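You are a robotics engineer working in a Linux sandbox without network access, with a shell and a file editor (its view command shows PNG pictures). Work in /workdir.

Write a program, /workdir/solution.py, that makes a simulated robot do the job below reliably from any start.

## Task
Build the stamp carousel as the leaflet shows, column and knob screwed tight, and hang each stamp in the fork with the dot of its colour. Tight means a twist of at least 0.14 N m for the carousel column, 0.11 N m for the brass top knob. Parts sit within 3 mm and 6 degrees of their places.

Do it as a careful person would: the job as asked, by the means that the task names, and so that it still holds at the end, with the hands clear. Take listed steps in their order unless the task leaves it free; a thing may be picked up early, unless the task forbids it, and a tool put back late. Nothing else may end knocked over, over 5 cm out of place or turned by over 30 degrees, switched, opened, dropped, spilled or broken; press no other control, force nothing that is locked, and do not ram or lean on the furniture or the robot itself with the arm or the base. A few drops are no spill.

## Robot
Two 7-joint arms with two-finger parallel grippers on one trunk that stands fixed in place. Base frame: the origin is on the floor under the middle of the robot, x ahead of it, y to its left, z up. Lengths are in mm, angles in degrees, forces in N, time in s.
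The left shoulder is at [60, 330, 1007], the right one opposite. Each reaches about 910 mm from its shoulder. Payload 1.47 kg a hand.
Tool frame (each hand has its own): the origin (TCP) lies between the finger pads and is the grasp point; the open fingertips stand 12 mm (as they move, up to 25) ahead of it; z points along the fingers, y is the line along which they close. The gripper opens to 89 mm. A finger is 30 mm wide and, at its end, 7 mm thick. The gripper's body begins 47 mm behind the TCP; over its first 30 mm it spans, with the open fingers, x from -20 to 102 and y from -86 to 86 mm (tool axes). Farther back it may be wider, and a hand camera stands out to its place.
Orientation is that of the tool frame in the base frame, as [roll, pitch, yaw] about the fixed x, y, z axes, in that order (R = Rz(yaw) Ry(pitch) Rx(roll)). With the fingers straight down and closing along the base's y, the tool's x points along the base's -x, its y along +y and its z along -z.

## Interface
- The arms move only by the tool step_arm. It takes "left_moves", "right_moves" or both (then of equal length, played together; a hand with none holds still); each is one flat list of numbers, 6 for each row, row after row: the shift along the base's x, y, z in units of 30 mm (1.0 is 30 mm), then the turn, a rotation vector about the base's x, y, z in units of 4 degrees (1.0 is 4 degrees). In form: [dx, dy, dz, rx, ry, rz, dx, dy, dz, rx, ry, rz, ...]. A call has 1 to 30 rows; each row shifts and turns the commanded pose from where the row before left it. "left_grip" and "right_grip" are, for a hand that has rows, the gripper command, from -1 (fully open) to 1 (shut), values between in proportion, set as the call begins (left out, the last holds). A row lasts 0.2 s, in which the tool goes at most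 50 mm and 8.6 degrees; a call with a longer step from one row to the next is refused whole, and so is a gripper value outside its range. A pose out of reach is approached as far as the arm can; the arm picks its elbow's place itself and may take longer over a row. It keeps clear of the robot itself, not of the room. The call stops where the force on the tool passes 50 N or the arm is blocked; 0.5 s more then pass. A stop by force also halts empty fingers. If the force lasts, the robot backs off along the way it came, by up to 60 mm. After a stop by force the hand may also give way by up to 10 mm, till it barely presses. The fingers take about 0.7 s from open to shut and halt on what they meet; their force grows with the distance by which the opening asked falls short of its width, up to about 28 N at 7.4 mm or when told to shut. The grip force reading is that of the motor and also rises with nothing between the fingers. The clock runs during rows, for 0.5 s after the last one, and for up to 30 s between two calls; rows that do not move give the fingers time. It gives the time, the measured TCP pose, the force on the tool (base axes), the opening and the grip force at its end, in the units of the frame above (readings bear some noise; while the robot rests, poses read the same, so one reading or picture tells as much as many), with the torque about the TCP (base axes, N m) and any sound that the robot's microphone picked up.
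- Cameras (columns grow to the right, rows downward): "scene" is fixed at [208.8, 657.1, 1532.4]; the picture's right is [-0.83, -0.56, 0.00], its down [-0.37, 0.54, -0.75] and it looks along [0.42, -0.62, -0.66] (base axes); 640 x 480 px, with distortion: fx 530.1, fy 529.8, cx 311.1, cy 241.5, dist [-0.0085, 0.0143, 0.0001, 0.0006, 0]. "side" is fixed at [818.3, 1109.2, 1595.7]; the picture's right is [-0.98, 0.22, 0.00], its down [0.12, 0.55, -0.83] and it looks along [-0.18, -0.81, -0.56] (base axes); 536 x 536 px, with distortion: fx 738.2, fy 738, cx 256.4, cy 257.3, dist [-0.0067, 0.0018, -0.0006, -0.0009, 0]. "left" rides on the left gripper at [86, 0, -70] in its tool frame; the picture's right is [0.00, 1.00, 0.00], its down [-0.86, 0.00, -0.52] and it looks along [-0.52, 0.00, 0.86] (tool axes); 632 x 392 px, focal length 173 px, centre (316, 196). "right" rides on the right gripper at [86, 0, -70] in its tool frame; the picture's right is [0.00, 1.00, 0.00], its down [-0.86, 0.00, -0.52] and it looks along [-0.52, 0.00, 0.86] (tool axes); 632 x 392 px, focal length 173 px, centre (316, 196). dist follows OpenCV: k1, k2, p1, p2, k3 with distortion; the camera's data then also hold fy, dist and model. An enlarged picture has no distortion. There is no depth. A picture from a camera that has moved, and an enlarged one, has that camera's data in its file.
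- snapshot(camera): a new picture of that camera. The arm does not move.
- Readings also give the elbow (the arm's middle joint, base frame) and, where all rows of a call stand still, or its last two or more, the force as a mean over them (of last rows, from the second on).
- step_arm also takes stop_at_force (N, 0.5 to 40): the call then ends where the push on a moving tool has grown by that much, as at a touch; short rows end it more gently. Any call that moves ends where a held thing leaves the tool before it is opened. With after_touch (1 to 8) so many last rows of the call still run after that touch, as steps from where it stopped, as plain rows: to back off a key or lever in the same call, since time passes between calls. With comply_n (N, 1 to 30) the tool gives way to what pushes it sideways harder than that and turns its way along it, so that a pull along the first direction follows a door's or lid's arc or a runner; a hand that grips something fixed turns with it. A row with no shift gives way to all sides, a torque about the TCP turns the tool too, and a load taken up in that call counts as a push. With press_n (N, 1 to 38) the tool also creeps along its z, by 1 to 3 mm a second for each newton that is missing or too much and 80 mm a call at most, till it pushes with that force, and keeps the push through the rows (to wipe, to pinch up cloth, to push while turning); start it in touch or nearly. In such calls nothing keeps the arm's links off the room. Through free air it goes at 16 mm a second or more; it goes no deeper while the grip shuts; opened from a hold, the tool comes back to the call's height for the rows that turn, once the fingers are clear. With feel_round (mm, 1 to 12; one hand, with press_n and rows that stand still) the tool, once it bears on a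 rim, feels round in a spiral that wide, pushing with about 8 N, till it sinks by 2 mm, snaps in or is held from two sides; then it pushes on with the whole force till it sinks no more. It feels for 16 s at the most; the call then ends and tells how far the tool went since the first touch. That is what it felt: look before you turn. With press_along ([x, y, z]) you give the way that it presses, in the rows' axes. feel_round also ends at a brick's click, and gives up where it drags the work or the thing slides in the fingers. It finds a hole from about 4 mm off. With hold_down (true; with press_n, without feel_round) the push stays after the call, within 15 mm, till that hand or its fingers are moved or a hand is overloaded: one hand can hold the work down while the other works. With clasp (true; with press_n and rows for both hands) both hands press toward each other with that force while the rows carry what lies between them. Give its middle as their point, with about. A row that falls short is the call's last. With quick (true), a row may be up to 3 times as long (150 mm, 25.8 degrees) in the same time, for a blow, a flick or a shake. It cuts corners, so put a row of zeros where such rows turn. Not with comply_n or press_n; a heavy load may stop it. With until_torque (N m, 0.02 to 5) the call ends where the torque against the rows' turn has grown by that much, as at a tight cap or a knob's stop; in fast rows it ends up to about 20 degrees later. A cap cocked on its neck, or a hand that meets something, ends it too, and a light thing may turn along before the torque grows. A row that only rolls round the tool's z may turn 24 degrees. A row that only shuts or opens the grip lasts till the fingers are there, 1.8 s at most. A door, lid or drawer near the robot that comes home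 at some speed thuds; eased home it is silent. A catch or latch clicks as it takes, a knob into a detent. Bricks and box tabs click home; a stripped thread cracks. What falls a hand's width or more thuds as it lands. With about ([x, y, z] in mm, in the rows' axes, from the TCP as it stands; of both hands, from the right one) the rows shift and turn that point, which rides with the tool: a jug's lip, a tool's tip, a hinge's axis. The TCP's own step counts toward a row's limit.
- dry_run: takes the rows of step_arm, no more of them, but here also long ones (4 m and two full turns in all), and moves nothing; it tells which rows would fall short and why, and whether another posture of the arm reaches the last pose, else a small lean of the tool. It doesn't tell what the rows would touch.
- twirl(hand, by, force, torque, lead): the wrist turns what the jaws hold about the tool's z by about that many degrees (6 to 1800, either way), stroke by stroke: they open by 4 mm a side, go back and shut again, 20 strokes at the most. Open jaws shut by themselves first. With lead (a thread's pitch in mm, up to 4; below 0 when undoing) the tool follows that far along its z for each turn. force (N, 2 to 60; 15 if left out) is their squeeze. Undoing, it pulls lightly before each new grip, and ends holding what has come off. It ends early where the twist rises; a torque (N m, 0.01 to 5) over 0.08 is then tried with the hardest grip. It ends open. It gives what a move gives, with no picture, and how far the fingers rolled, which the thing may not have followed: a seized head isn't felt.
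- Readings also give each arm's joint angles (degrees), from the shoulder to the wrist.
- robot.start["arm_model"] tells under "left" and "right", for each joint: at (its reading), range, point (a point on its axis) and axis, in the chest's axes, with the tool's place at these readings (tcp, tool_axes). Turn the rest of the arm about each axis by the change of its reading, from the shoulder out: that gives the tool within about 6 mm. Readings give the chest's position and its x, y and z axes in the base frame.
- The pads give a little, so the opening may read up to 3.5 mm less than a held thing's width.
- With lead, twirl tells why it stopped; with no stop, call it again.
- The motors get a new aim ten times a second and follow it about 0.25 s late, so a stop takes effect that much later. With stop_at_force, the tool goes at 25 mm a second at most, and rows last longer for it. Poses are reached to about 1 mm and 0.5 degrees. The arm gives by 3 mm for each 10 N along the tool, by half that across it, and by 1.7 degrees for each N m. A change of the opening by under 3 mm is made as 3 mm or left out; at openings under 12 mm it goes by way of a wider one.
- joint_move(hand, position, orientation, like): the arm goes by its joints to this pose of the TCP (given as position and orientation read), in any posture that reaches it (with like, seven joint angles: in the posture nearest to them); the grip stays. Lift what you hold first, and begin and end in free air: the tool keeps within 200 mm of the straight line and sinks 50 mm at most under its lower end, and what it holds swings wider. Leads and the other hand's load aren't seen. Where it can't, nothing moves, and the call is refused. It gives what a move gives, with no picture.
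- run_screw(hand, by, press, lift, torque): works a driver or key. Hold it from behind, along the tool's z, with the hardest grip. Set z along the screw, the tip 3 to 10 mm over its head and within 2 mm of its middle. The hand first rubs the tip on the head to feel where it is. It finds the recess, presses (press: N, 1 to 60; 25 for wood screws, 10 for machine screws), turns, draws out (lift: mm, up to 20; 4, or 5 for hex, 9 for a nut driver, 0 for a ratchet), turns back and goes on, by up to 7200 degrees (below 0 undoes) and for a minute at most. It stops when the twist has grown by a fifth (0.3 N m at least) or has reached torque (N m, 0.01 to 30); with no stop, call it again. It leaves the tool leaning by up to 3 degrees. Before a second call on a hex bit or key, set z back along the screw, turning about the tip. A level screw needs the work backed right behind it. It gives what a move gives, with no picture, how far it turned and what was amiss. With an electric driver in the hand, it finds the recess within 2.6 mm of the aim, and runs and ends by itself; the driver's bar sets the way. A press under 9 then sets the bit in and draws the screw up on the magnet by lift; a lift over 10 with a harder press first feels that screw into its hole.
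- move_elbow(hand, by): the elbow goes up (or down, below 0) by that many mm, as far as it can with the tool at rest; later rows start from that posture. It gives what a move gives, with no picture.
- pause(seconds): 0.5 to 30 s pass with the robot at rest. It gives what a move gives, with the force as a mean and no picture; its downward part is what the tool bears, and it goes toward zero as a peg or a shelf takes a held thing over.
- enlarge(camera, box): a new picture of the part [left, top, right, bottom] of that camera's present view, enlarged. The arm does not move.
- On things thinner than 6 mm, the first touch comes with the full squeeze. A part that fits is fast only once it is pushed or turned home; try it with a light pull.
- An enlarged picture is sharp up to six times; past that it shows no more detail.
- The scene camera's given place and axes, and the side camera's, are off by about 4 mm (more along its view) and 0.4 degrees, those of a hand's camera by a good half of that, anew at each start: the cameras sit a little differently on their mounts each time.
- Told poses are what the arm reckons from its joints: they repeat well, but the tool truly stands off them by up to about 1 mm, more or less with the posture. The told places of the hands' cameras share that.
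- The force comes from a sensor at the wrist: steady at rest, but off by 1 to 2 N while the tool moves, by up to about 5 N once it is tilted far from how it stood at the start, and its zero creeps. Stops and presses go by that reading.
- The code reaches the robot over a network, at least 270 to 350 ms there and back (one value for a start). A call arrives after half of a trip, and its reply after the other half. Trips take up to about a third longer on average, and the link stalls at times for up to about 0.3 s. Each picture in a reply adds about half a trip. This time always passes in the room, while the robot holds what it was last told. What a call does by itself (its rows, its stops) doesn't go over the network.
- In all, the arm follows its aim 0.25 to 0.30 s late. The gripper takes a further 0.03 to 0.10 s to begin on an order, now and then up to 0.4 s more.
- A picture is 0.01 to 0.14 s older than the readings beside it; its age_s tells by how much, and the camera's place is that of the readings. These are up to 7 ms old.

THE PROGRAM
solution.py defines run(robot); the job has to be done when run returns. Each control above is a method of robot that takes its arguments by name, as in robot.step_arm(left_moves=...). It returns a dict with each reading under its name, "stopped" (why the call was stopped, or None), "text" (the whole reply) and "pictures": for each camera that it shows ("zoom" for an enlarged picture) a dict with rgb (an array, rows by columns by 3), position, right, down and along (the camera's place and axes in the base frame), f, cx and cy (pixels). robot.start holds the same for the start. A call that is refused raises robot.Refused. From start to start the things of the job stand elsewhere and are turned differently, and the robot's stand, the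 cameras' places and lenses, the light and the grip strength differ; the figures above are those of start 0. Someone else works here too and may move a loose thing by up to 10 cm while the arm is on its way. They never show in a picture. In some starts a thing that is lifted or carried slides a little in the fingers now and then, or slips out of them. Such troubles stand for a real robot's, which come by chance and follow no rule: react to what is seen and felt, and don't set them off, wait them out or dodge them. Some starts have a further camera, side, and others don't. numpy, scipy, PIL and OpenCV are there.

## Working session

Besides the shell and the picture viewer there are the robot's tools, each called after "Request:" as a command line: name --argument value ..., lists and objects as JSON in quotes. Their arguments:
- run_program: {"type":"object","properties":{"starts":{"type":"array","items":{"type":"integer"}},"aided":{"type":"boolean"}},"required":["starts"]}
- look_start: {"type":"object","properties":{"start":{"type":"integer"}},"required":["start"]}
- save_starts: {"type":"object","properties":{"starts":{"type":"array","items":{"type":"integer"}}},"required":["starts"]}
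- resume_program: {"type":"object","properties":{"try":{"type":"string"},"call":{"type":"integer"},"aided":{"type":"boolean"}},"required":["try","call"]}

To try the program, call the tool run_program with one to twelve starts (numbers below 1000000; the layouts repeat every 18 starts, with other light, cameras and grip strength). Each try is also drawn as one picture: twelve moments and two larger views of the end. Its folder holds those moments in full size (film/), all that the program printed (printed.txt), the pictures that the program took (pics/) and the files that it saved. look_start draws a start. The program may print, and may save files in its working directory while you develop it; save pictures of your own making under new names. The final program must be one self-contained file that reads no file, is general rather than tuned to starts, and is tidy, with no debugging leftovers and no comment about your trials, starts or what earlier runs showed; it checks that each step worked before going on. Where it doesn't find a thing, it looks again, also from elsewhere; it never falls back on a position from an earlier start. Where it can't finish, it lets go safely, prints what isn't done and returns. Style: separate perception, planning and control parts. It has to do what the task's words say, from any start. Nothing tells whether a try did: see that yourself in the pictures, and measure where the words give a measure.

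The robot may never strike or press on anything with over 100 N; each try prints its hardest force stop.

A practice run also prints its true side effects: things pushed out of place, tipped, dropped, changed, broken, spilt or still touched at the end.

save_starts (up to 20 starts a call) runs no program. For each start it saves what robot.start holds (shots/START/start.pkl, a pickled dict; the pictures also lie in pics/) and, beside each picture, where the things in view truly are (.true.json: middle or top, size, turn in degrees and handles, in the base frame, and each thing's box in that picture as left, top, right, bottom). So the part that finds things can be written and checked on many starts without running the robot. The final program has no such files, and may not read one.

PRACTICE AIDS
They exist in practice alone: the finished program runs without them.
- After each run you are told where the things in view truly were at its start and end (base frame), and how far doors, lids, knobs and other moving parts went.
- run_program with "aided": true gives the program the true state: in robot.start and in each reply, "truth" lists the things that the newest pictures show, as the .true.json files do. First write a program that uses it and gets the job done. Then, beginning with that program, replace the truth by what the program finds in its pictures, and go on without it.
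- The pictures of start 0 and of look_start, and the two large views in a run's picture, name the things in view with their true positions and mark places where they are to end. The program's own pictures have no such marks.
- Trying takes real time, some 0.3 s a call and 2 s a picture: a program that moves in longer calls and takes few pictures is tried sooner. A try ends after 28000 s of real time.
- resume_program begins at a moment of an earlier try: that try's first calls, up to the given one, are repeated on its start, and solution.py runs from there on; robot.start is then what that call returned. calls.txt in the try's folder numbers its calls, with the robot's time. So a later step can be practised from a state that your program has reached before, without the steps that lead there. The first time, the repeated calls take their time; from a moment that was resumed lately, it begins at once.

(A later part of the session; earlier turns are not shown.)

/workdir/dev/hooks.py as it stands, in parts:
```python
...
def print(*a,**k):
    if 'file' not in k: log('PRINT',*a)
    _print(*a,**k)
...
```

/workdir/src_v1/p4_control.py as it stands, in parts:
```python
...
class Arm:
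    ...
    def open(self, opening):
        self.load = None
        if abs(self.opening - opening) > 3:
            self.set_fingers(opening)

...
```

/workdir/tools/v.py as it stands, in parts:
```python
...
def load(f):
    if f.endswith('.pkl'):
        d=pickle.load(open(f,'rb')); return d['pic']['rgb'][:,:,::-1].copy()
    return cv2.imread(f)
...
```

```bash
cd /workdir && sed -n 1,140p runs/011_start1/log.txt | cut -c1-200
```

```text
   0    0.0  === STEP 0 call 0
   0    0.0  > take_stock
   1    1.6   . l step_ 4  [ 368.1  133.9 1130.2 -180.1    0. ] F [-0.2  0.3  0.2] tw -0.000 w 88.8 el 1298.1 J [ -16.   -6.   90. -142.] 
   2    8.4   . l step_ 30  [ 400.8  495.6 1130.    22.3    0.1] F [ 0.  -0.2  0.1] tw 0.000 w 88.8 el 1300.2 J [-18.  -6.  90.   2.] 
   3    9.9   . l step_ 3  [ 400.9  501.3 1129.6   25.     0.1] F [0.1 0.  0.2] tw 0.000 w 88.8 el 1299.7 J [-18.  -6.  90.   4.] 
   4   11.5   . r step_ 4  [ 348.4 -178.3 1129.5  180.1   -0. ] F [ 0.  -0.1 -0.1] tw -0.010 w 88.8 el 1281.2 J [ -25.  -13.   93. -138.] 
   4   11.5   > survey 
   5   18.4    . r step_ 30  [ 469.4  -59.5 1120.8   -0.2   34.9] F [0.7 0.  0.6] tw -0.022 w 88.8 el 1300.2 J [ 18. -20.  50.  49.] 
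   7   22.1    . r step_ 12  [ 450.  -330.  1119.     0.2   35.1] F [0.6 0.1 0.9] tw -0.025 w 88.8 el 1250.0 J [-14. -18.  48.  14.] 
   9   25.5    . r step_ 10  [ 399.  -499.5 1131.   -25.1    0.3] F [0.1 0.  0.1] tw -0.010 w 88.8 el 1296.1 J [-30. -10.  90.   9.] 
  10   28.4    . l step_ 10  [ 449.3  330.2 1120.2   -0.2   35. ] F [0.  0.3 0.4] tw -0.004 w 88.8 el 1254.0 J [-6. -7. 46.  6.] 
  12   32.1    . l step_ 12  [ 469.9   60.1 1120.3    0.1   35.1] F [0.1 0.3 0.6] tw 0.002 w 88.8 el 1296.0 J [ 31. -13.  48.  43.] 
  13   32.1   seen foot 0.55 [567.7 143.3 800. ] -0.0/0.0 ERR [ 3.69 -0.68  0.  ] yaw 0.0 tilt 0
  13   32.1   > calibrate left
  14   36.8    . l step_ 13  [ 504.3  281.1 1003.3  -19.9   29.8] F [0.1 0.2 0.5] tw -0.004 w 88.8 el 1295.0 J [-11.   7.  30. -21.] 
  16   40.7    . l step_ 13  [ 390.6   13.6 1024.7    4.7   30.1] F [0.2 0.4 0.4] tw 0.012 w 88.8 el 1290.2 J [ 46. -10.  47.  59.] 
  18   46.8    . l step_ 24  [ 607.2  190.9 1008.8 -130.3    0. ] F [0.1 0.1 0.3] tw 0.010 w 88.8 el 1270.9 J [   4.   -1.   75. -115.] 
  20   52.4    . l step_ 21  [618.9 124.7 970.5 -20.1  -0.3] F [0.1 0.1 0.2] tw 0.010 w 88.8 el 1250.0 J [-7.  3. 72. -2.] 
  22   57.9    . l step_ 21  [ 567.4   82.3 1008.1   89.5    0. ] F [0.1 0.2 0.3] tw 0.000 w 88.8 el 1269.0 J [-21.   7.  75. 111.] 
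  23   57.9  PRINT trouble: the views of the foot don't agree
  23   57.9  > free_hand
  23   57.9  > take_stock
  24   61.4   . l step_ 10  [ 567.4   81.9 1130.3   89.5    0. ] F [-0.1  0.   0.4] tw 0.000 w 88.8 el 1257.0 J [-21.   8.  98. 111.] 
  25   65.7   . l step_ 17  [ 400.3  499.7 1129.3   25.4    0.1] F [ 0.  -0.1  0.4] tw 0.010 w 88.8 el 1283.9 J [-43. -18.  93.  17.] 
  26   67.4   . r step_ 4  [ 400.1 -500.  1129.7  -25.1    0.3] F [-0.6  0.2  0. ] tw -0.010 w 88.8 el 1296.1 J [-30. -10.  90.   9.] 
  26   67.4   > survey 
  27   71.6    . r step_ 17  [ 469.   -59.3 1120.     0.    34.7] F [ 0.3 -0.1  0.5] tw -0.025 w 88.8 el 1301.1 J [ 16. -21.  51.  49.] 
  29   75.3    . r step_ 12  [ 450.3 -330.5 1120.5    0.1   34.7] F [0.  0.1 0.6] tw -0.025 w 88.8 el 1249.2 J [-16. -20.  49.  16.] 
  31   78.7    . r step_ 10  [ 399.7 -498.7 1130.1  -25.2    0.6] F [ 0.   0.3 -0.4] tw -0.010 w 88.8 el 1294.9 J [-31. -11.  90.  10.] 
  32   81.6    . l step_ 10  [ 449.6  329.4 1120.2    0.    35. ] F [0.2 0.2 0.3] tw 0.005 w 88.8 el 1235.0 J [-25. -33.  54.  26.] 
  34   85.3    . l step_ 12  [ 470.5   60.3 1120.1    0.1   35.1] F [-0.1  0.4  0.3] tw 0.010 w 88.8 el 1302.0 J [  0. -29.  52.  55.] 
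  35   85.3   > survey 
  36   89.8    . l step_ 16  [ 399.6  470.3 1120.5   -0.1   35. ] F [0.  0.3 0.3] tw 0.016 w 88.8 el 1172.1 J [-37. -38.  62.   8.] 
  38   93.8    . l step_ 13  [ 370.1  130.4 1119.3   -0.    34.8] F [-0.3  0.5  0.5] tw 0.012 w 88.8 el 1257.9 J [  5. -22.  58.  50.] 
  40   97.1    . l step_ 10  [ 560.1  230.1 1120.6   -0.    35.2] F [-0.1  0.4  0.6] tw 0.004 w 88.8 el 1300.1 J [-18. -22.  42.  28.] 
  42  101.0    . l step_ 13  [ 399.8  499.9 1129.6   25.1    0.3] F [0.  0.2 0.2] tw 0.010 w 88.8 el 1291.0 J [-38. -15.  91.  13.] 
  43  104.5    . r step_ 13  [ 559.7 -229.8 1119.7    0.4   34.7] F [0.4 0.  0.7] tw -0.022 w 88.8 el 1300.9 J [-10. -17.  41.  24.] 
  45  107.8    . r step_ 10  [ 370.1 -131.3 1119.7   -0.1   34.9] F [0.4 0.  0.7] tw -0.020 w 88.8 el 1255.0 J [ 10. -17.  57.  46.] 
  47  111.8    . r step_ 13  [ 400.1 -469.2 1120.3   -0.1   35. ] F [0.6 0.  0.6] tw -0.020 w 88.8 el 1185.9 J [-35. -33.  60.   4.] 
  48  111.8   seen foot 0.59 [567.9 143.9 800. ] -0.0/0.0 ERR [ 3.9  -0.09  0.  ] yaw 0.0 tilt 0
  48  111.8   > calibrate right
  49  119.8    . r step_ 24  [ 415.7  149.5 1003.3   43.1   30.1] F [ 0.5 -1.2  0.3] tw -0.024 w 88.8 el 1294.2 J [ -2. -12.  29.  20.] 
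  51  123.3    . r step_ 11  [ 509.4  -68.2 1025.    43.2   30.1] F [ 0.3 -1.3  0.4] tw -0.027 w 88.8 el 1304.1 J [-20.   7.  31. -20.] 
  53  128.9    . r step_ 21  [465.7 169.5 995.1 -67.2  -0.1] F [-0.1 -0.3 -0.2] tw -0.000 w 88.8 el 1210.0 J [ -6.   4.  83. 116.] 
  55  134.2    . r step_ 20  [ 522.7  102.6 1008.6   43.3    0. ] F [-0.1  0.  -0.5] tw 0.000 w 88.8 el 1218.8 J [11. -6. 83.  3.] 
  57  139.5    . r step_ 20  [586.7  39.6 995.2 152.7   0.2] F [-0.3 -0.1 -0.4] tw -0.010 w 88.8 el 1205.0 J [  27.  -16.   84. -110.] 
  58  139.5   < calibrate None cam [ 1.41 -1.86  3.73] [ 0.09 -0.05 -0.04] foot ERR [-0.06  0.67  0.  ] yaw 0.0 tilt 0
  58  139.5   > calibrate left
  59  147.1    . r step_ 30  [ 403.3 -490.2 1130.1  -21.8   -0.1] F [-0.3 -0.2 -0.4] tw -0.000 w 88.8 el 1302.0 J [-4. -1. 90. -2.] 
  60  148.5    . r step_ 3  [ 399.3 -499.6 1129.9  -24.7   -0.1] F [-0.1  0.  -0.6] tw -0.010 w 88.8 el 1302.1 J [-4. -1. 90. -1.] 
  61  152.4    . l step_ 15  [ 500.8  283.2 1003.7  -20.    29.7] F [0.  0.5 0.1] tw 0.001 w 88.8 el 1283.0 J [-35. -17.  31.  -4.] 
  63  156.3    . l step_ 13  [ 387.4   14.3 1025.5    4.4   30. ] F [0.  0.6 0.3] tw 0.004 w 88.8 el 1301.0 J [ 19. -25.  50.  70.] 
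  65  162.4    . l step_ 24  [ 603.9  191.1 1008.  -130.1    0.1] F [-0.2  0.5  0.4] tw 0.020 w 88.8 el 1270.2 J [ -26.    8.   75. -121.] 
  67  168.0    . l step_ 21  [613.9 126.7 970.6 -20.2  -0.2] F [-0.1  0.2  0. ] tw 0.010 w 88.8 el 1246.0 J [-37.  17.  73. -11.] 
  69  173.5    . l step_ 21  [ 564.8   83.1 1008.5   89.9    0.1] F [-0.1  0.4  0.3] tw 0.010 w 88.8 el 1255.1 J [-59.  24.  78. 101.] 
  70  173.5  PRINT trouble: the views of the foot don't agree
  70  173.5  > free_hand
  70  173.5  > take_stock
  71  177.1   . l step_ 10  [ 564.4   83.3 1129.8   89.9    0.1] F [-0.1  0.5 -0.1] tw -0.000 w 88.8 el 1248.0 J [-56.  24. 100. 103.] 
  72  181.1   . l step_ 16  [ 400.2  499.7 1130.1   24.8   -0.1] F [0.  0.4 0.2] tw 0.020 w 88.8 el 1222.9 J [-52. -38. 106.  36.] 
  73  182.8   . r step_ 4  [ 400.3 -499.7 1130.1  -24.7   -0.1] F [-0.1  0.  -0.8] tw 0.010 w 88.8 el 1301.9 J [-4. -1. 90. -0.] 
  73  182.8   > survey 
  74  187.1    . r step_ 17  [ 469.4  -58.8 1119.9   -0.2   34.8] F [ 0.5 -0.3 -0.3] tw -0.022 w 88.8 el 1288.0 J [42. -3. 48. 37.] 
  76  190.8    . r step_ 12  [ 449.7 -330.6 1119.9    0.1   35. ] F [ 0.5 -0.2 -0.3] tw -0.016 w 88.8 el 1255.0 J [ 1.  2. 46. -2.] 
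  78  194.2    . r step_ 10  [ 399.3 -499.5 1129.7  -24.9    0. ] F [-0.1 -0.1 -0.9] tw 0.000 w 88.8 el 1302.0 J [-10.  -3.  90.   1.] 
  79  197.0    . l step_ 10  [ 450.   330.  1120.1    0.3   34.9] F [-0.1  0.6  0.3] tw 0.009 w 88.8 el 1172.9 J [-37. -57.  73.  43.] 
  81  200.8    . l step_ 12  [ 469.9   59.4 1119.9   -0.1   35.2] F [-0.2  0.7  0.4] tw 0.005 w 88.8 el 1292.9 J [-37. -46.  62.  66.] 
  82  200.8   > survey 
  83  205.3    . l step_ 16  [ 400.4  470.5 1120.2   -0.2   34.9] F [-0.2  0.3  0.2] tw 0.016 w 88.8 el 1082.1 J [-39. -59.  85.  24.] 
  85  209.3    . l step_ 13  [ 370.2  130.1 1119.8    0.3   34.9] F [0.  0.5 0.4] tw 0.007 w 88.8 el 1252.1 J [-17. -44.  71.  68.] 
  87  212.6    . l step_ 10  [ 559.6  230.5 1120.3   -0.2   35.2] F [0.1 0.6 0.3] tw 0.003 w 88.8 el 1275.9 J [-49. -47.  53.  44.] 
  89  216.5    . l step_ 13  [ 399.4  499.5 1129.9   25.1    0.1] F [-0.2  0.5  0.1] tw -0.000 w 88.8 el 1240.9 J [-52. -34. 102.  32.] 
  90  220.0    . r step_ 13  [ 560.2 -230.3 1120.5   -0.1   35. ] F [ 0.5 -0.2 -0.1] tw -0.024 w 88.8 el 1301.2 J [13. -4. 40. 15.] 
  92  223.3    . r step_ 10  [ 370.5 -129.9 1119.9   -0.1   34.9] F [ 0.5  0.  -0.1] tw -0.020 w 88.8 el 1235.1 J [26.  2. 55. 30.] 
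  94  227.2    . r step_ 13  [ 400.3 -470.4 1119.9   -0.1   35. ] F [ 0.3  0.  -0.3] tw -0.014 w 88.8 el 1228.1 J [-23. -10.  52. -14.] 
  95  227.2   seen foot 0.64 [567.6 144.1 800. ] -0.0/0.0 ERR [3.56 0.13 0.  ] yaw 0.0 tilt 0
  95  227.2   > calibrate right
  96  235.2    . r step_ 24  [ 415.5  149.9 1003.3   43.2   30.1] F [ 0.3 -1.3 -0.3] tw -0.026 w 88.8 el 1293.9 J [ 28. -17.  30.  24.] 
  98  238.7    . r step_ 11  [ 509.3  -67.9 1025.5   43.2   30. ] F [ 0.2 -1.4 -0.1] tw -0.027 w 88.8 el 1305.0 J [ 10.  18.  33. -27.] 
 100  244.3    . r step_ 21  [466.5 170.1 994.8 -66.7   0.1] F [ 0.  -0.1 -1.1] tw -0.000 w 88.8 el 1205.0 J [ 21. -13.  84. 124.] 
 102  249.6    . r step_ 20  [ 521.1  101.5 1008.9   42.5    0.1] F [ 0.  -0.1 -1. ] tw 0.000 w 88.8 el 1211.0 J [ 38. -23.  86.  12.] 
 104  255.0    . r step_ 20  [585.4  41.1 994.8 153.2  -0.1] F [ 0.  -0.3 -1. ] tw 0.000 w 88.8 el 1185.9 J [  53.  -36.   89. -102.] 
 105  255.0   < calibrate None cam [ 2.29 -1.49  2.95] [ 0.11 -0.18 -0.03] foot ERR [0.01 0.7  0.  ] yaw 0.0 tilt 0
 105  255.0   > calibrate left
 106  262.5    . r step_ 30  [ 403.5 -492.  1129.2  -22.    -0.4] F [ 0.   0.2 -0.9] tw 0.000 w 88.8 el 1297.9 J [ 27.   9.  91. -12.] 
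 107  264.0    . r step_ 3  [ 401.4 -500.8 1130.7  -24.9   -0.4] F [-0.1  0.  -0.9] tw -0.010 w 88.8 el 1299.1 J [ 26.   9.  91. -10.] 
 108  267.8    . l step_ 15  [ 499.9  283.  1003.5  -20.2   30. ] F [-0.2  0.5  0.2] tw -0.011 w 88.8 el 1203.0 J [-59. -58.  50.  25.] 
 110  271.8    . l step_ 13  [ 387.7   13.6 1025.1    4.9   29.9] F [-0.1  0.9  0.1] tw 0.002 w 88.8 el 1299.9 J [-27. -41.  58.  83.] 
 112  277.9    . l step_ 24  [ 603.6  191.3 1008.8 -130.    -0.1] F [0.  0.2 0.3] tw 0.000 w 88.8 el 1207.0 J [-96. -46.  89. -88.] 
 114  283.4    . l step_ 21  [614.8 127.1 969.9 -20.4   0. ] F [-0.1  0.5  0.1] tw -0.000 w 88.8 el 1222.0 J [-118.  -34.   79.   20.] 
 116  289.0    . l step_ 21  [ 564.2   82.4 1009.    89.6    0.2] F [-0.1  0.3  0. ] tw -0.000 w 88.8 el 1256.1 J [-122.  -23.   78.  131.] 
 117  289.0   < calibrate None cam [-0.83  4.62 -2.78] [ 0.07  0.22 -0.31] foot ERR [0.27 0.17 0.  ] yaw 0.0 tilt 0
 117  289.0   seen wheel 0.97 [543.5 400.8 800. ] 33.1/0.0 ERR [-0.51  1.8  -0.5 ] yaw 0.1 tilt 0
 117  289.0   seen red stamp 0.72 [ 716.1 -265.5  800. ] -58.5/0.0 ERR [-0.85  0.45  0.  ] yaw 2.5 tilt 0
 117  289.0   seen yellow stamp 0.62 [584.6 -14.  800. ] 147.2/0.0 ERR [-1.37  0.03  0.  ] yaw 179.2 tilt 0
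 117  289.0   seen green stamp 0.80 [ 653.8 -169.4  800. ] 93.1/0.0 ERR [-0.22  0.61  0.  ] yaw 2.1 tilt 0
 117  289.0   seen blue stamp 0.82 [ 508.2 -264.8  800. ] -53.5/0.0 ERR [-0.84  0.25  0.  ] yaw -0.5 tilt 0
 117  289.0   seen purple stamp 0.68 [564.6 -79.1 800. ] 82.1/0.0 ERR [-0.4  -0.09  0.  ] yaw 179.1 tilt 0
 117  289.0   seen black stamp 0.57 [474.2 -61.6 800. ] -99.3/0.0 ERR [-0.82  1.43  0.  ] yaw -0.3 tilt 0
 117  289.0   seen knob 0.78 [463.7 159.3 800. ] -0.0/0.0 ERR [-1.27  0.31  0.3 ] yaw 0.0 tilt 0
 117  289.0   seen column 0.82 [699.1 287.1 800. ] -0.0/0.0 ERR [-0.89  0.1   0.5 ] yaw 0.0 tilt 0
 117  289.0  === STEP 1 call 117
 117  289.0  > start_thread column
 117  289.0   > thread_on column foot 14.00 14.00 1.00
 117  289.0    > fetch column 
 117  289.0     > pick column T(left lean 0 spin 15 [564. 144. 824.] True)
 118  308.3      . l step_ 1 {'left_grip': 0.011235955056179803} [ 564.2   82.4 1008.9   90.1    0.2] F [0.  0.5 0. ] tw -0.000 w 44.4 el 1256.1 J [-122.  -23.   78.  131.] 
 119  312.2      . l step_ 15  [698.9 286.2 992.7  14.7  -0.1] F [-0.1  0.5  0. ] tw 0.000 w 44.4 el 1178.9 J [-119.  -42.   91.   37.] 
 121  312.2      seen column 0.48 [706.1 290.3 800. ] -0.0/0.0 ERR [6.06 3.35 0.5 ] yaw 0.0 tilt 0
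 121  312.2     < pick False 
 121  312.2     > pick column T(left lean 0 spin 0 [564. 144. 824.] True)
 122  315.3      . l step_ 6  [705.8 290.7 992.8   0.1  -0.2] F [-0.2  0.5  0. ] tw 0.000 w 44.4 el 1169.8 J [-117.  -44.   93.   22.] 
 124  315.3      seen column 0.39 [704.5 292.7 800. ] -0.0/0.0 ERR [4.5  5.72 0.5 ] yaw 0.0 tilt 0
 124  315.3      > find column
 125  317.8       . l step_ 1 {'left_grip': -1.0} [705.8 290.8 992.8   0.1  -0.2] F [-0.3  0.5  0. ] tw 0.000 w 88.8 el 1169.8 J [-117.  -44.   93.   22.] 
 126  321.2       . l step_ 13  [ 667.2  326.9 1079.3  -43.4   15.2] F [-0.2  0.5  0. ] tw -0.002 w 88.8 el 1215.0 J [-96. -38.  81. -22.] 
 128  325.6       . l step_ 15  [ 662.8  258.6 1079.    36.3   14.8] F [0.  0.9 0.2] tw -0.002 w 88.8 el 1249.0 J [-116.  -40.   82.   65.] 
 129  325.6       seen column 0.75 [699.7 287.2 800. ] -0.0/0.0 ERR [-0.34  0.19  0.5 ] yaw 0.0 tilt 0
 129  325.6     < pick False 
 129  325.6     > pick column T(left lean 0 spin 15 [564. 144. 824.] True)
 130  327.6      . l step_ 1 {'left_grip': 0.011235955056179803} [ 662.7  258.7 1079.1   36.3   14.8] F [-0.1  0.8  0.3] tw -0.003 w 44.4 el 1249.0 J [-116.  -40.   82.   65.] 
 131  330.5      . l step_ 10  [699.7 287.1 992.7  15.   -0. ] F [-0.2  0.5 -0.1] tw 0.000 w 44.4 el 1180.0 J [-120.  -41.   90.   37.] 
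 133  330.5      seen column 0.49 [703.2 289.  800. ] -0.0/0.0 ERR [3.24 2.03 0.5 ] yaw 0.0 tilt 0
 134  333.4      . l step_ 5  [703.2 288.7 972.6  15.   -0. ] F [ 0.   0.4 -0.2] tw -0.010 w 44.4 el 1175.1 J [-120.  -42.   88.   38.] 
 135  337.0      . l step_ 14 {'stop_at_force': 4.0} [703.2 289.2 904.8  15.   -0. ] F [0.1 0.7 0.2] tw 0.000 w 44.4 el 1161.9 J [-120.  -45.   79.   40.] 
 136  338.5      . l step_ 3  [703.2 289.2 905.2  15.   -0. ] F [0.  0.6 0.1] tw 0.000 w 44.4 el 1161.9 J [-120.  -45.   79.   40.] 
 137  340.0      . l step_ 1 {'left_grip': 1.0} [703.  289.3 906.1  15.   -0. ] F [0.1 0.5 0. ] tw -0.010 w 22.1 el 1162.1 J [-120.  -45.   79.   40.] 
 138  342.0      . l step_ 6  [703.7 289.  930.7  15.   -0. ] F [-0.1  0.4 -1.2] tw 0.000 w 22.1 el 1167.0 J [-119.  -44.   82.   39.] 
 138  342.0     < pick True 
 138  342.0    < fetch [564.3 144.2 824. ] -30.0/0.0 
 138  342.0    > measure_base foot [564.3 144.2 929.2 -15.   -0. ] (60,-30)
 139  346.9     . l step_ 20  [517.1  97.6 965.8  44.8   0.2] F [ 0.1  0.8 -0.9] tw -0.000 w 22.1 el 1273.0 J [-107.  -23.   68.   88.] 
 141  352.6     . l step_ 22  [518.4 190.8 967.  -44.8   0. ] F [ 0.   0.6 -1. ] tw 0.000 w 22.1 el 1240.0 J [-85. -40.  76.   1.] 
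 142  352.6    < measure_base None [564.3 144.2 801.5] -0.0/0.0 ERR [0.33 0.17 1.46] yaw 0.0 tilt 0
 143  356.8    . l step_ 14  [564.3 144.4 952.  -14.9  -0.2] F [-0.1  0.6 -1.2] tw -0.010 w 22.1 el 1235.9 J [-104.  -36.   74.   30.] 
 144  356.8    load column d [-2.14  0.23 -2.01] rot [-0.37 -0.59 -0.  ] end [-3.1   0.83 -2.01] w 22.1 ERR [ 0.77 -0.38  2.32] yaw 0.0 tilt 1
 145  358.8    . l step_ 3  [566.7 144.6 947.3 -15.    0.9] F [ 0.   0.6 -1. ] tw -0.011 w 22.1 el 1237.1 J [-104.  -37.   72.   30.] 
 146  360.2    . l step_ 3  [566.4 144.3 946.4 -14.9   0.2] F [ 0.1  0.6 -1.1] tw -0.000 w 22.1 el 1235.0 J [-104.  -37.   72.   30.] 
 147  361.7    . l step_ 3  [566.9 144.4 947.  -14.9   0.9] F [-0.1  0.4 -1. ] tw -0.001 w 22.1 el 1235.9 J [-104.  -37.   72.   30.] 
 148  363.1    . l step_ 3  [566.3 144.4 944.9 -15.2   0.5] F [-0.2  0.6 -1.1] tw -0.011 w 22.1 el 1235.1 J [-104.  -37.   72.   30.] 
```

```bash
cd /workdir && grep -n "STEP\|stop_at\|twirl\|load \|< measure_base" runs/011_start1/log.txt | sed -n 3,75p | cut -c1-260 | sed 's/el [0-9.]* J \[[^]]*\]//; s/STOP the push on.*/STOP push/'; grep -h "STOP" runs/011_start1/log.txt | sed 's/.*STOP//' | sort | uniq -c | sort -rn | head
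```

```text
125: 135  337.0      . l step_ 14 {'stop_at_force': 4.0} [703.2 289.2 904.8  15.   -0. ] F [0.1 0.7 0.2] tw 0.000 w 44.4  
134: 142  352.6    < measure_base None [564.3 144.2 801.5] -0.0/0.0 ERR [0.33 0.17 1.46] yaw 0.0 tilt 0
136: 144  356.8    load column d [-2.14  0.23 -2.01] rot [-0.37 -0.59 -0.  ] end [-3.1   0.83 -2.01] w 22.1 ERR [ 0.77 -0.38  2.32] yaw 0.0 tilt 1
143: 151  368.1    . l step_ 6 {'stop_at_force': 3.0} [566.8 144.5 939.  -15.2   0.6] F [ 0.1  0.1 -1.1] tw -0.010 w 22.1  
144: 152  369.8    . l step_ 9 {'stop_at_force': 3.0} [567.6 143.2 935.  -15.3   0.7] F [ 2.1 -1.5 -1.8] tw 0.009 w 22.1  STOP stopped in row 4 (left hand): the force on the tool changed by as much as was asked; the command
147: 153  371.0  === STEP 2 call 153
152: 157  416.3   . l twirl 0 {'by': 720, 'force': 25, 'torque': 0.2, 'lead': 1.25} [ 563.9  143.8  934.1 -195.1    0.7] F [-0.1  0.6 -0.1] tw -0.009 w 34.0  ('fingers rolled', 720.0) 
153: 158  473.9   . l twirl 0 {'by': 720, 'force': 25, 'torque': 0.2, 'lead': 1.25} [ 565.1  143.7  932.1 -140.9   -0.2] F [-0.4  0.2  0. ] tw -0.010 w 33.1  ('fingers rolled', 680.0) STOP the twist at the wrist rose to the tor
165: 167  492.1  === STEP 3 call 167
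173: 173  501.9     . l step_ 6 {'stop_at_force': 4.0} [462.4 161.  830.3 -44.8   0. ] F [-0.1  0.2 -0.1] tw 0.000 w 49.9  
182: 180  514.4     load knob d [ 0.65  0.18 -0.02] rot [-0.01  0.43  0.  ] end [ 0.8   0.19 -0.02] w 27.1 ERR [-2.    0.39  0.93] yaw 0.0 tilt 0
183: 181  516.9     . l step_ 6 {'stop_at_force': 3.0} [529.9 284.7 834.5   0.1  -0.4] F [-0.3  0.5 -0.7] tw -0.019 w 27.1  
184: 182  519.1     . l step_ 9 {'stop_at_force': 2.5} [529.1 285.3 831.5   0.2  -0.4] F [-0.1  0.4 -0.1] tw -0.010 w 27.1  STOP stopped in row 7 (left hand): the force on the tool changed by as much as was asked; the comma
188: 184  522.6  === STEP 4 call 184
196: 189  532.5      . l step_ 5 {'stop_at_force': 4.0} [543.6 398.2 830.7  63.    0. ] F [-0.2  0.4 -0.2] tw -0.010 w 50.4  
205: 196  549.2    < measure_base None [565.7 144.1 801.3] -0.0/0.0 ERR [1.7  0.08 1.3 ] yaw 0.0 tilt 0
207: 198  553.1    load wheel d [ 0.3  -0.    0.53] rot [-0.01  0.09  2.04] end [ 0.32 -0.    0.53] w 24.0 ERR [-0.84  2.49 -0.53] yaw 5.6 tilt 0
211: 202  560.2    . l step_ 7 {'stop_at_force': 3.0} [565.6 144.4 986.6 -73.    0. ] F [-0.3  0.6 -1.5] tw -0.010 w 24.0  
215: 206  566.6    . l step_ 6 {'stop_at_force': 3.0} [565.5 144.  983.  -73.2  -0.2] F [-0.6  1.4 -2.4] tw -0.010 w 24.0  STOP stopped in row 6 (left hand): the force on the tool changed by as much as was asked; the comman
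220: 211  573.5    . l step_ 7 {'stop_at_force': 3.0} [565.  143.9 986.7 -73.    0. ] F [-0.4  2.8 -2.2] tw -0.000 w 24.0  STOP stopped in row 3 (left hand): the force on the tool changed by as much as was asked; the comman
225: 216  580.9    . l step_ 6 {'stop_at_force': 3.0} [565.8 143.9 982.6 -73.2  -0.4] F [-2.4  3.4 -2.4] tw -0.010 w 24.0  STOP stopped in row 6 (left hand): the force on the tool changed by as much as was asked; the comman
230: 221  588.6    . l step_ 7 {'stop_at_force': 3.0} [565.9 144.2 982.6 -73.    0.1] F [-1.3  1.5 -1.2] tw -0.010 w 24.0  STOP stopped in row 7 (left hand): the force on the tool changed by as much as was asked; the comman
235: 226  595.9    . l step_ 7 {'stop_at_force': 3.0} [566.2 144.3 985.2 -73.    0. ] F [-3.4  2.2 -0.7] tw -0.010 w 24.0  STOP stopped in row 5 (left hand): the force on the tool changed by as much as was asked; the comman
240: 231  603.6    . l step_ 7 {'stop_at_force': 3.0} [565.9 144.3 982.5 -73.5  -0.1] F [-0.5  0.7 -0.3] tw -0.020 w 24.0  STOP stopped in row 7 (left hand): the force on the tool changed by as much as was asked; the comman
245: 236  611.5    . l step_ 7 {'stop_at_force': 3.0} [565.1 144.2 982.4 -73.   -0.1] F [-0.2  0.6  0.1] tw -0.020 w 24.0  STOP stopped in row 7 (left hand): the force on the tool changed by as much as was asked; the comman
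250: 241  619.2    . l step_ 7 {'stop_at_force': 3.0} [565.  143.8 982.7 -73.   -0.2] F [-0.5  0.6 -1.8] tw -0.020 w 24.0  STOP stopped in row 7 (left hand): the force on the tool changed by as much as was asked; the comman
255: 246  626.1    . l step_ 6 {'stop_at_force': 3.0} [565.8 143.8 985.1 -73.   -0.1] F [-1.1  3.7 -2.4] tw -0.010 w 24.0  STOP stopped in row 3 (left hand): the force on the tool changed by as much as was asked; the comman
260: 251  633.6    . l step_ 6 {'stop_at_force': 3.0} [565.8 143.9 982.6 -72.9  -0.2] F [-2.2  3.1 -2.5] tw -0.020 w 24.0  STOP stopped in row 6 (left hand): the force on the tool changed by as much as was asked; the comman
265: 256  641.3    . l step_ 7 {'stop_at_force': 3.0} [566.2 144.5 982.6 -72.9  -0.1] F [-2.8  2.1 -2.2] tw -0.020 w 24.0  STOP stopped in row 7 (left hand): the force on the tool changed by as much as was asked; the comman
270: 261  649.0    . l step_ 6 {'stop_at_force': 3.0} [565.7 145.1 982.3 -72.9  -0.2] F [ 0.   0.4 -0.1] tw -0.030 w 24.0  STOP stopped in row 6 (left hand): the force on the tool changed by as much as was asked; the comman
275: 266  656.9    . l step_ 7 {'stop_at_force': 3.0} [564.7 144.4 982.5 -72.9  -0.2] F [-0.2  0.4 -0.1] tw -0.030 w 24.0  STOP stopped in row 7 (left hand): the force on the tool changed by as much as was asked; the comman
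280: 271  664.4    . l step_ 7 {'stop_at_force': 3.0} [565.  143.6 983.4 -73.4   0. ] F [-0.7  2.4 -2.6] tw -0.030 w 24.0  STOP stopped in row 6 (left hand): the force on the tool changed by as much as was asked; the comman
285: 276  672.1    . l step_ 7 {'stop_at_force': 3.0} [566.  143.6 982.5 -73.2  -0.3] F [-1.8  3.8 -1.5] tw -0.020 w 24.0  STOP stopped in row 7 (left hand): the force on the tool changed by as much as was asked; the comman
290: 281  679.9    . l step_ 8 {'stop_at_force': 3.0} [566.2 144.1 983.2 -73.5  -0.2] F [-3.1  2.1 -2.7] tw -0.030 w 24.0  STOP stopped in row 7 (left hand): the force on the tool changed by as much as was asked; the comman
295: 286  687.8    . l step_ 7 {'stop_at_force': 3.0} [566.7 145.3 982.4 -73.    0. ] F [-0.1  0.4  0. ] tw -0.040 w 24.0  STOP stopped in row 7 (left hand): the force on the tool changed by as much as was asked; the comman
300: 291  695.3    . l step_ 6 {'stop_at_force': 3.0} [564.6 145.4 981.  -73.   -0.1] F [-1.   0.9 -0.6] tw -0.030 w 24.0  
301: 292  699.1    . l step_ 15 {'stop_at_force': 3.0} [564.5 145.8 960.1 -73.5  -0.1] F [-1.   0.7  0.1] tw -0.030 w 24.0  
306: 294  702.6  === STEP 5 call 294
318: 302  716.8      . l step_ 7 {'stop_at_force': 4.0} [530.6 283.5 829.3  59.7   0. ] F [-0.2  0.4  0. ] tw -0.030 w 47.5  
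329: 311  733.5    < measure_base None [564.2 143.1 932.3] -111.1/0.0 ERR [-0.79  0.05  2.82] yaw -0.1 tilt 0
331: 313  736.7    load knob d [-0.22  0.15 -0.75] rot [-0.02  0.35 -0.  ] end [-0.09  0.16 -0.75] w 27.6 ERR [-1.72  0.45  0.85] yaw 0.0 tilt 0
338: 320  748.2    . l step_ 7 {'stop_at_force': 3.0} [564.6 143.  994.1 -15.2  -0.4] F [-0.1  0.5  0.4] tw -0.030 w 27.6  STOP stopped in row 7 (left hand): the force on the tool changed by as much as was asked; the comman
343: 325  756.0    . l step_ 6 {'stop_at_force': 3.0} [564.2 142.4 994.  -15.2  -0.4] F [-0.4  0.5  0. ] tw -0.040 w 27.6  STOP stopped in row 6 (left hand): the force on the tool changed by as much as was asked; the comman
348: 330  763.6    . l step_ 7 {'stop_at_force': 3.0} [565.1 142.1 994.  -15.2   0. ] F [-0.5  0.6  0.2] tw -0.040 w 27.6  STOP stopped in row 7 (left hand): the force on the tool changed by as much as was asked; the comman
353: 335  771.3    . l step_ 6 {'stop_at_force': 3.0} [565.7 142.8 993.9 -15.7  -0.4] F [-0.5  0.4  0.1] tw -0.040 w 27.6  STOP stopped in row 6 (left hand): the force on the tool changed by as much as was asked; the comman
358: 340  779.1    . l step_ 7 {'stop_at_force': 3.0} [565.  143.6 993.9 -15.2  -0.4] F [-0.1  0.3  0. ] tw -0.030 w 27.6  STOP stopped in row 7 (left hand): the force on the tool changed by as much as was asked; the comman
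363: 345  786.9    . l step_ 7 {'stop_at_force': 3.0} [563.7 144.2 993.6 -15.2  -0.5] F [-0.9  0.4 -0.4] tw -0.030 w 27.6  STOP stopped in row 7 (left hand): the force on the tool changed by as much as was asked; the comman
368: 350  794.6    . l step_ 6 {'stop_at_force': 3.0} [563.2 143.6 992.6 -15.2  -0.4] F [-0.5  0.6 -1.1] tw -0.031 w 27.6  STOP stopped in row 6 (left hand): the force on the tool changed by as much as was asked; the comman
369: 351  796.3    . l step_ 8 {'stop_at_force': 3.0} [562.7 144.1 988.9 -15.1  -0.3] F [-2.8  1.6 -1.9] tw -0.050 w 27.6  STOP stopped in row 4 (left hand): the force on the tool changed by as much as was asked; the comman
372: 352  797.6  === STEP 6 call 352
377: 356  844.0   . l twirl 0 {'by': 720, 'force': 25, 'torque': 0.16999999999999998, 'lead': 1.0} [ 565.5  143.7  986.6 -195.4    0.1] F [-0.4  0.4 -0.2] tw -0.030 w 41.2  ('fingers rolled', 720.0) 
378: 357  895.0   . l twirl 0 {'by': 720, 'force': 25, 'torque': 0.16999999999999998, 'lead': 1.0} [ 565.   143.4  983.8 -195.4    0.5] F [-0.6  0.2 -0.3] tw -0.021 w 41.2  ('fingers rolled', 720.0) 
379: 358  952.9   . l twirl 0 {'by': 720, 'force': 25, 'torque': 0.16999999999999998, 'lead': 1.0} [ 564.9  143.2  982.1 -130.1   -0.3] F [-0.1  0.4 -0.2] tw -0.030 w 41.2  ('fingers rolled', 675.0) STOP the twist at the wrist 
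392: 368  972.0  === STEP 7 call 368
401: 375  989.6     . r step_ 6 {'stop_at_force': 4.0} [ 717.  -267.8  884.   104.3   10.2] F [ 0.3 -0.6 -0.7] tw -0.002 w 46.4  
411: 382 1003.4   < measure_base None [564.5 143.7 931. ] -113.4/0.0 ERR [-0.47  0.7   1.52] yaw -0.4 tilt 0
412: 383 1003.4   load red stamp d [0.04 0.19 0.23] rot [-0.12 -0.47 -0.06] end [-0.47  0.33  0.14] w 23.6 ERR [-0.33 -0.37 -0.6 ] yaw 0.2 tilt 1
418: 389 1021.5   . r step_ 15 {'stop_at_force': 3.0} [529.6 188.5 973.3  21.1   9.9] F [ 0.5 -0.3 -0.6] tw -0.021 w 23.6  
419: 390 1025.1   . r step_ 14 {'stop_at_force': 2.5} [527.7 189.1 961.2  21.1  10.2] F [ 0.7 -0.3  0.5] tw -0.013 w 23.6  
423: 392 1028.6  === STEP 8 call 392
430: 397 1037.2     . r step_ 6 {'stop_at_force': 4.0} [585.7 -12.9 881.7  43.1  -0.3] F [ 0.4  0.  -0.7] tw -0.010 w 45.6  
440: 404 1049.5   < measure_base None [564.4 143.7 930.8] -113.5/0.0 ERR [-0.59  0.68  1.25] yaw -0.5 tilt 0
441: 405 1049.5   load yellow stamp d [0.03 0.29 0.23] rot [-0.16  0.1   0.51] end [0.14 0.46 0.23] w 23.6 ERR [ 0.6   0.12 -0.73] yaw 0.1 tilt 1
446: 410 1061.0   . r step_ 15 {'stop_at_force': 3.0} [509.1 137.8 970.3  -8.1   0.1] F [ 0.5 -0.5 -1. ] tw -0.020 w 23.6  
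447: 411 1064.5   . r step_ 13 {'stop_at_force': 2.5} [509.  136.9 959.7  -8.5   0.1] F [ 0.5  0.  -0.3] tw -0.010 w 23.6  
451: 413 1068.0  === STEP 9 call 413
458: 418 1077.4     . r step_ 6 {'stop_at_force': 4.0} [ 654.5 -167.9  881.1   46.6   -0.1] F [ 0.4  0.  -0.8] tw -0.010 w 45.6  
468: 425 1091.2   < measure_base None [564.3 143.5 930.7] -113.4/0.0 ERR [-0.65  0.52  1.22] yaw -0.4 tilt 0
469: 426 1091.2   load green stamp d [ 0.03  0.38 -0.49] rot [-0.27  0.22  0.54] end [ 0.28  0.68 -0.49] w 24.0 ERR [ 0.42 -0.57  0.19] yaw -0.0 tilt 1
471: 428 1099.9   . r step_ 15 {'stop_at_force': 3.0} [543.8  90.8 971.  -68.   -0.1] F [ 0.4  0.  -0.8] tw -0.010 w 24.0  
472: 429 1103.7   . r step_ 13 {'stop_at_force': 2.5} [542.2  91.9 960.1 -68.   -0.1] F [ 0.4 -0.3 -0.1] tw -0.010 w 24.0  STOP stopped in row 13 (right hand): the force on the tool changed by as much as was asked; the commande
476: 431 1107.2  === STEP 10 call 431
483: 436 1116.3     . r step_ 6 {'stop_at_force': 4.0} [ 507.5 -264.   883.3   -8.7   10. ] F [ 0.7 -0.3 -0.5] tw -0.009 w 45.6  
     14  stopped in row 7 (left hand): the force on the tool changed by as much as was asked; the commanded pose now lies on the row's line, as far along as th
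      8  stopped in row 6 (left hand): the force on the tool changed by as much as was asked; the commanded pose now lies on the row's line, as far along as th
      2  the twist at the wrist rose to the torque asked for
      2  stopped in row 4 (left hand): the force on the tool changed by as much as was asked; the commanded pose now lies on the row's line, as far along as th
      2  stopped in row 3 (left hand): the force on the tool changed by as much as was asked; the commanded pose now lies on the row's line, as far along as th
      2  stopped in row 13 (right hand): the force on the tool changed by as much as was asked; the commanded pose now lies on the row's line, as far along as 
      1  stopped in row 5 (left hand): the force on the tool changed by as much as was asked; the commanded pose now lies on the row's line, as far along as th
      1  stopped in row 13 (left hand): the force on the tool changed by as much as was asked; the commanded pose now lies on the row's line, as far along as t
```

```bash
cd /workdir && grep -rh "the commanded pose now" runs/*/calls.txt runs/*/printed.txt 2>/dev/null | head -2 | cut -c1-600; head -5 runs/011_start1/calls.txt | cut -c1-300; python3 - <<'E'
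import pickle
d=pickle.load(open('/workdir/shots/0/start.pkl','rb'))
print(d.keys()); 
for h in('left','right'):
    print(d[h+'_joint angles'], d['arm_model'][h]['range'])
E
grep -h "park\|J \[" runs/011_start1/log.txt | awk '{print}' | tail -5 | cut -c1-200; sed -n 430,470p runs/011_start1/log.txt | cut -c1-150
```

```text
STOP stopped in row 8 (left hand): the force on the tool changed by as much as was asked; the commanded pose now lies on the row's line, as far along as the tool got
touch 0 35.9 [560.1, 479.7, 825.4] [179.8, 0.0, -102.6] F [0.0, -0.2, 0.2] T [0.03, -0.01, 0.0] w 0.0 22.7 q [-13.1, 20.6, -3.7, 115.1, 1.7, 44.5, -120.4] stopped in row 8 (left hand): the force on the tool changed by as much as was asked; the commanded pose now lies on the row's line, as far along as the tool got
1 1.6 s step_arm
2 8.4 s step_arm
3 9.9 s step_arm
4 11.5 s step_arm
5 18.4 s step_arm
dict_keys(['stopped', 'text', 'time', 'left_position', 'left_orientation', 'left_force', 'left_wrist_torque', 'left_width', 'left_finger_force', 'left_joint angles', 'left_elbow', 'right_position', 'right_orientation', 'right_force', 'right_wrist_torque', 'right_width', 'right_finger_force', 'right_joint angles', 'right_elbow', 'chest position', 'chest axes', 'pictures', 'arm_model'])
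[39.8, -19.4, -4.6, 118.8, -1.6, 80.2, -143.9] [[-175.0, 175.0], [-116.0, 118.0], [-175.0, 175.0], [-3.0, 181.0], [-175.0, 175.0], [-95.0, 178.0], [-175.0, 175.0]]
[84.0, -26.1, -49.7, 117.7, -20.0, 80.4, -139.0] [[-175.0, 175.0], [-116.0, 118.0], [-175.0, 175.0], [-3.0, 181.0], [-175.0, 175.0], [-95.0, 178.0], [-175.0, 175.0]]
 495 1243.7   . l step_ 15 {'stop_at_force': 3.0} [ 585.8  195.7  972.8 -112.6   -0.6] F [-0.2  0.6 -0.5] tw -0.021 w 24.0 el 1260.1 J [ -64.   24.   71. -114.] 
 496 1247.5   . l step_ 13 {'stop_at_force': 2.5} [ 586.3  195.4  960.9 -112.6   -0.6] F [-0.1  0.5  0.7] tw -0.051 w 24.0 el 1258.1 J [ -63.   24.   70. -115.] STOP stopped in row 13 (left hand): the
 497 1248.7    . l step_ 1 {'left_grip': -0.03370786516853941} [ 586.3  195.3  960.9 -112.6   -0.6] F [-0.2  0.4 -0.2] tw -0.041 w 45.6 el 1258.1 J [ -63.   24.   70. -115.] 
 498 1250.8    . l step_ 6  [ 586.2  195.2  996.1 -112.6   -0.6] F [-0.2  0.4 -0.5] tw -0.041 w 45.6 el 1264.0 J [ -64.   22.   74. -113.] 
 499 1257.1  . l step_ 27  [ 398.9  500.5 1130.2   25.2   -0.1] F [-0.3  0.3 -0.3] tw -0.040 w 45.6 el 1270.0 J [-131.   25.   96.  -26.] 
 397 1037.2     . r step_ 6 {'stop_at_force': 4.0} [585.7 -12.9 881.7  43.1  -0.3] F [ 0.4  0.  -0.7] tw -0.010 w 45.6 el 1206.0 J [ 43. -29.  66.   5
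 398 1038.6     . r step_ 3  [585.4 -13.8 882.4  43.1   0.1] F [ 0.9  0.  -0.7] tw -0.010 w 45.6 el 1208.1 J [ 43. -28.  66.   4.] 
 399 1040.1     . r step_ 3  [585.4 -13.8 882.4  43.6   0.1] F [ 0.5 -0.4 -0.5] tw -0.010 w 45.6 el 1207.9 J [ 43. -29.  66.   4.] 
 400 1041.6     . r step_ 3  [585.8 -12.6 881.2  43.1   0.1] F [ 0.4 -0.1 -0.6] tw -0.010 w 45.6 el 1207.0 J [ 43. -29.  66.   4.] 
 401 1043.4     . r step_ 1 {'right_grip': 1.0} [585.8 -12.6 881.2  43.1   0.1] F [ 0.6 -0.3 -0.6] tw 0.000 w 23.6 el 1207.0 J [ 43. -29.  66.   4.] 
 402 1045.4     . r step_ 6  [585.6 -13.5 907.3  43.6  -0.2] F [ 0.6 -0.1 -0.8] tw -0.011 w 23.6 el 1213.1 J [ 43. -28.  69.   3.] 
 402 1045.4    < pick True 
 402 1045.4   < fetch [508.3 137.2 880. ] -83.4/0.0 
 402 1045.4   > measure_base wheel [508.9 137.1 961.2  -8.6   0.1] (0)
 403 1049.5    . r step_ 16  [ 464.1  159.3 1042.7   -8.6    0.2] F [ 0.5  0.  -0.8] tw -0.010 w 23.6 el 1203.9 J [ 36. -22.  92.  69.] 
 404 1049.5   < measure_base None [564.4 143.7 930.8] -113.5/0.0 ERR [-0.59  0.68  1.25] yaw -0.5 tilt 0
 405 1049.5   load yellow stamp d [0.03 0.29 0.23] rot [-0.16  0.1   0.51] end [0.14 0.46 0.23] w 23.6 ERR [ 0.6   0.12 -0.73] yaw 0.1 tilt 1
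 406 1052.8   . r step_ 7  [466.4 132.2 971.7  -8.6   0.2] F [ 0.4 -0.3 -0.6] tw -0.010 w 23.6 el 1226.0 J [ 39. -22.  77.  69.] 
 407 1054.3   . r step_ 3  [465.6 133.1 970.9  -8.1   0. ] F [ 0.3 -0.4 -0.7] tw -0.010 w 23.6 el 1224.1 J [ 39. -22.  77.  69.] 
 408 1055.7   . r step_ 3  [465.6 132.2 971.9  -8.1  -0.3] F [ 0.6 -0.1 -1.1] tw -0.019 w 23.6 el 1225.9 J [ 40. -21.  77.  69.] 
 409 1057.2   . r step_ 3  [465.9 132.5 970.9  -8.1   0. ] F [ 0.6 -0.1 -0.8] tw -0.010 w 23.6 el 1224.9 J [ 39. -22.  77.  69.] 
 410 1061.0   . r step_ 15 {'stop_at_force': 3.0} [509.1 137.8 970.3  -8.1   0.1] F [ 0.5 -0.5 -1. ] tw -0.020 w 23.6 el 1195.0 J [ 36. -24.  82.  66.
 411 1064.5   . r step_ 13 {'stop_at_force': 2.5} [509.  136.9 959.7  -8.5   0.1] F [ 0.5  0.  -0.3] tw -0.010 w 23.6 el 1196.0 J [ 36. -24.  80.  66.
 411 1064.5   > release yellow stamp
 412 1066.0    . r step_ 1 {'right_grip': -0.03370786516853941} [509.1 137.1 958.5  -8.5   0.1] F [ 0.4 -0.1 -0.7] tw -0.010 w 45.6 el 1195.0 J [ 36. 
 413 1068.0    . r step_ 6  [509.2 137.5 994.5  -8.5   0. ] F [ 0.5  0.  -0.6] tw -0.011 w 45.6 el 1191.9 J [ 35. -24.  87.  65.] 
 413 1068.0  === STEP 9 call 413
 413 1068.0  > hang green stamp
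 413 1068.0   > fetch green stamp 
 413 1068.0    > pick green stamp T(right lean 0 spin 315 [542.  92. 880.] True)
 414 1072.4     . r step_ 17  [ 654.  -169.6  927.7   48.2   -0. ] F [ 0.4 -0.4 -0.7] tw -0.010 w 45.6 el 1216.0 J [ 43. -26.  72. -18.] 
 416 1072.4     seen green stamp 0.59 [ 654.5 -168.6  800. ] 91.9/0.0 ERR [0.49 1.42 0.  ] yaw 0.9 tilt 0
 417 1075.3     . r step_ 5  [ 654.4 -169.1  907.7   47.1   -0. ] F [ 0.6 -0.1 -0.7] tw -0.010 w 45.6 el 1213.2 J [ 42. -26.  69. -17.] 
 418 1077.4     . r step_ 6 {'stop_at_force': 4.0} [ 654.5 -167.9  881.1   46.6   -0.1] F [ 0.4  0.  -0.8] tw -0.010 w 45.6 el 1206.9 J [ 41. -27.  66
 419 1078.8     . r step_ 3  [ 654.8 -168.5  882.5   47.1   -0.1] F [ 0.6  0.  -0.7] tw -0.010 w 45.6 el 1207.1 J [ 41. -27.  66. -16.] 
 420 1080.3     . r step_ 3  [ 654.4 -169.4  882.1   46.9    0.1] F [ 0.6 -0.1 -0.8] tw -0.020 w 45.6 el 1208.2 J [ 41. -27.  66. -16.] 
 421 1081.7     . r step_ 3  [ 654.  -167.8  882.3   46.9    0.1] F [ 0.5 -0.1 -0.8] tw -0.020 w 45.6 el 1207.9 J [ 41. -27.  66. -16.] 
 422 1083.2     . r step_ 1 {'right_grip': 1.0} [ 654.  -167.8  882.3   46.9    0.1] F [ 0.6  0.2 -0.6] tw -0.020 w 24.0 el 1207.9 J [ 41. -27.  66. -
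 423 1085.3     . r step_ 6  [ 654.6 -168.7  906.5   46.9    0.1] F [ 0.5 -0.1 -0.8] tw 0.000 w 24.0 el 1213.1 J [ 42. -26.  68. -17.] 
 423 1085.3    < pick True 
 423 1085.3   < fetch [541.9  91.8 879.8] -23.5/0.0 
 423 1085.3   > measure_base wheel [541.9  91.5 962.1 -68.5   0.1] (0)
 424 1091.2    . r step_ 25  [ 467.7  175.7 1043.   -18.5    0. ] F [ 0.2  0.  -0.7] tw -0.010 w 24.0 el 1181.0 J [ 32. -22.  96.  78.] 
 425 1091.2   < measure_base None [564.3 143.5 930.7] -113.4/0.0 ERR [-0.65  0.52  1.22] yaw -0.4 tilt 0
 426 1091.2   load green stamp d [ 0.03  0.38 -0.49] rot [-0.27  0.22  0.54] end [ 0.28  0.68 -0.49] w 24.0 ERR [ 0.42 -0.57  0.19] yaw -0.0 tilt 1
 427 1096.1   . r step_ 15  [525.1  51.8 971.4 -68.   -0.1] F [ 0.7 -0.1 -1. ] tw -0.010 w 24.0 el 1242.9 J [ 27. -13.  74. 115.] 
```

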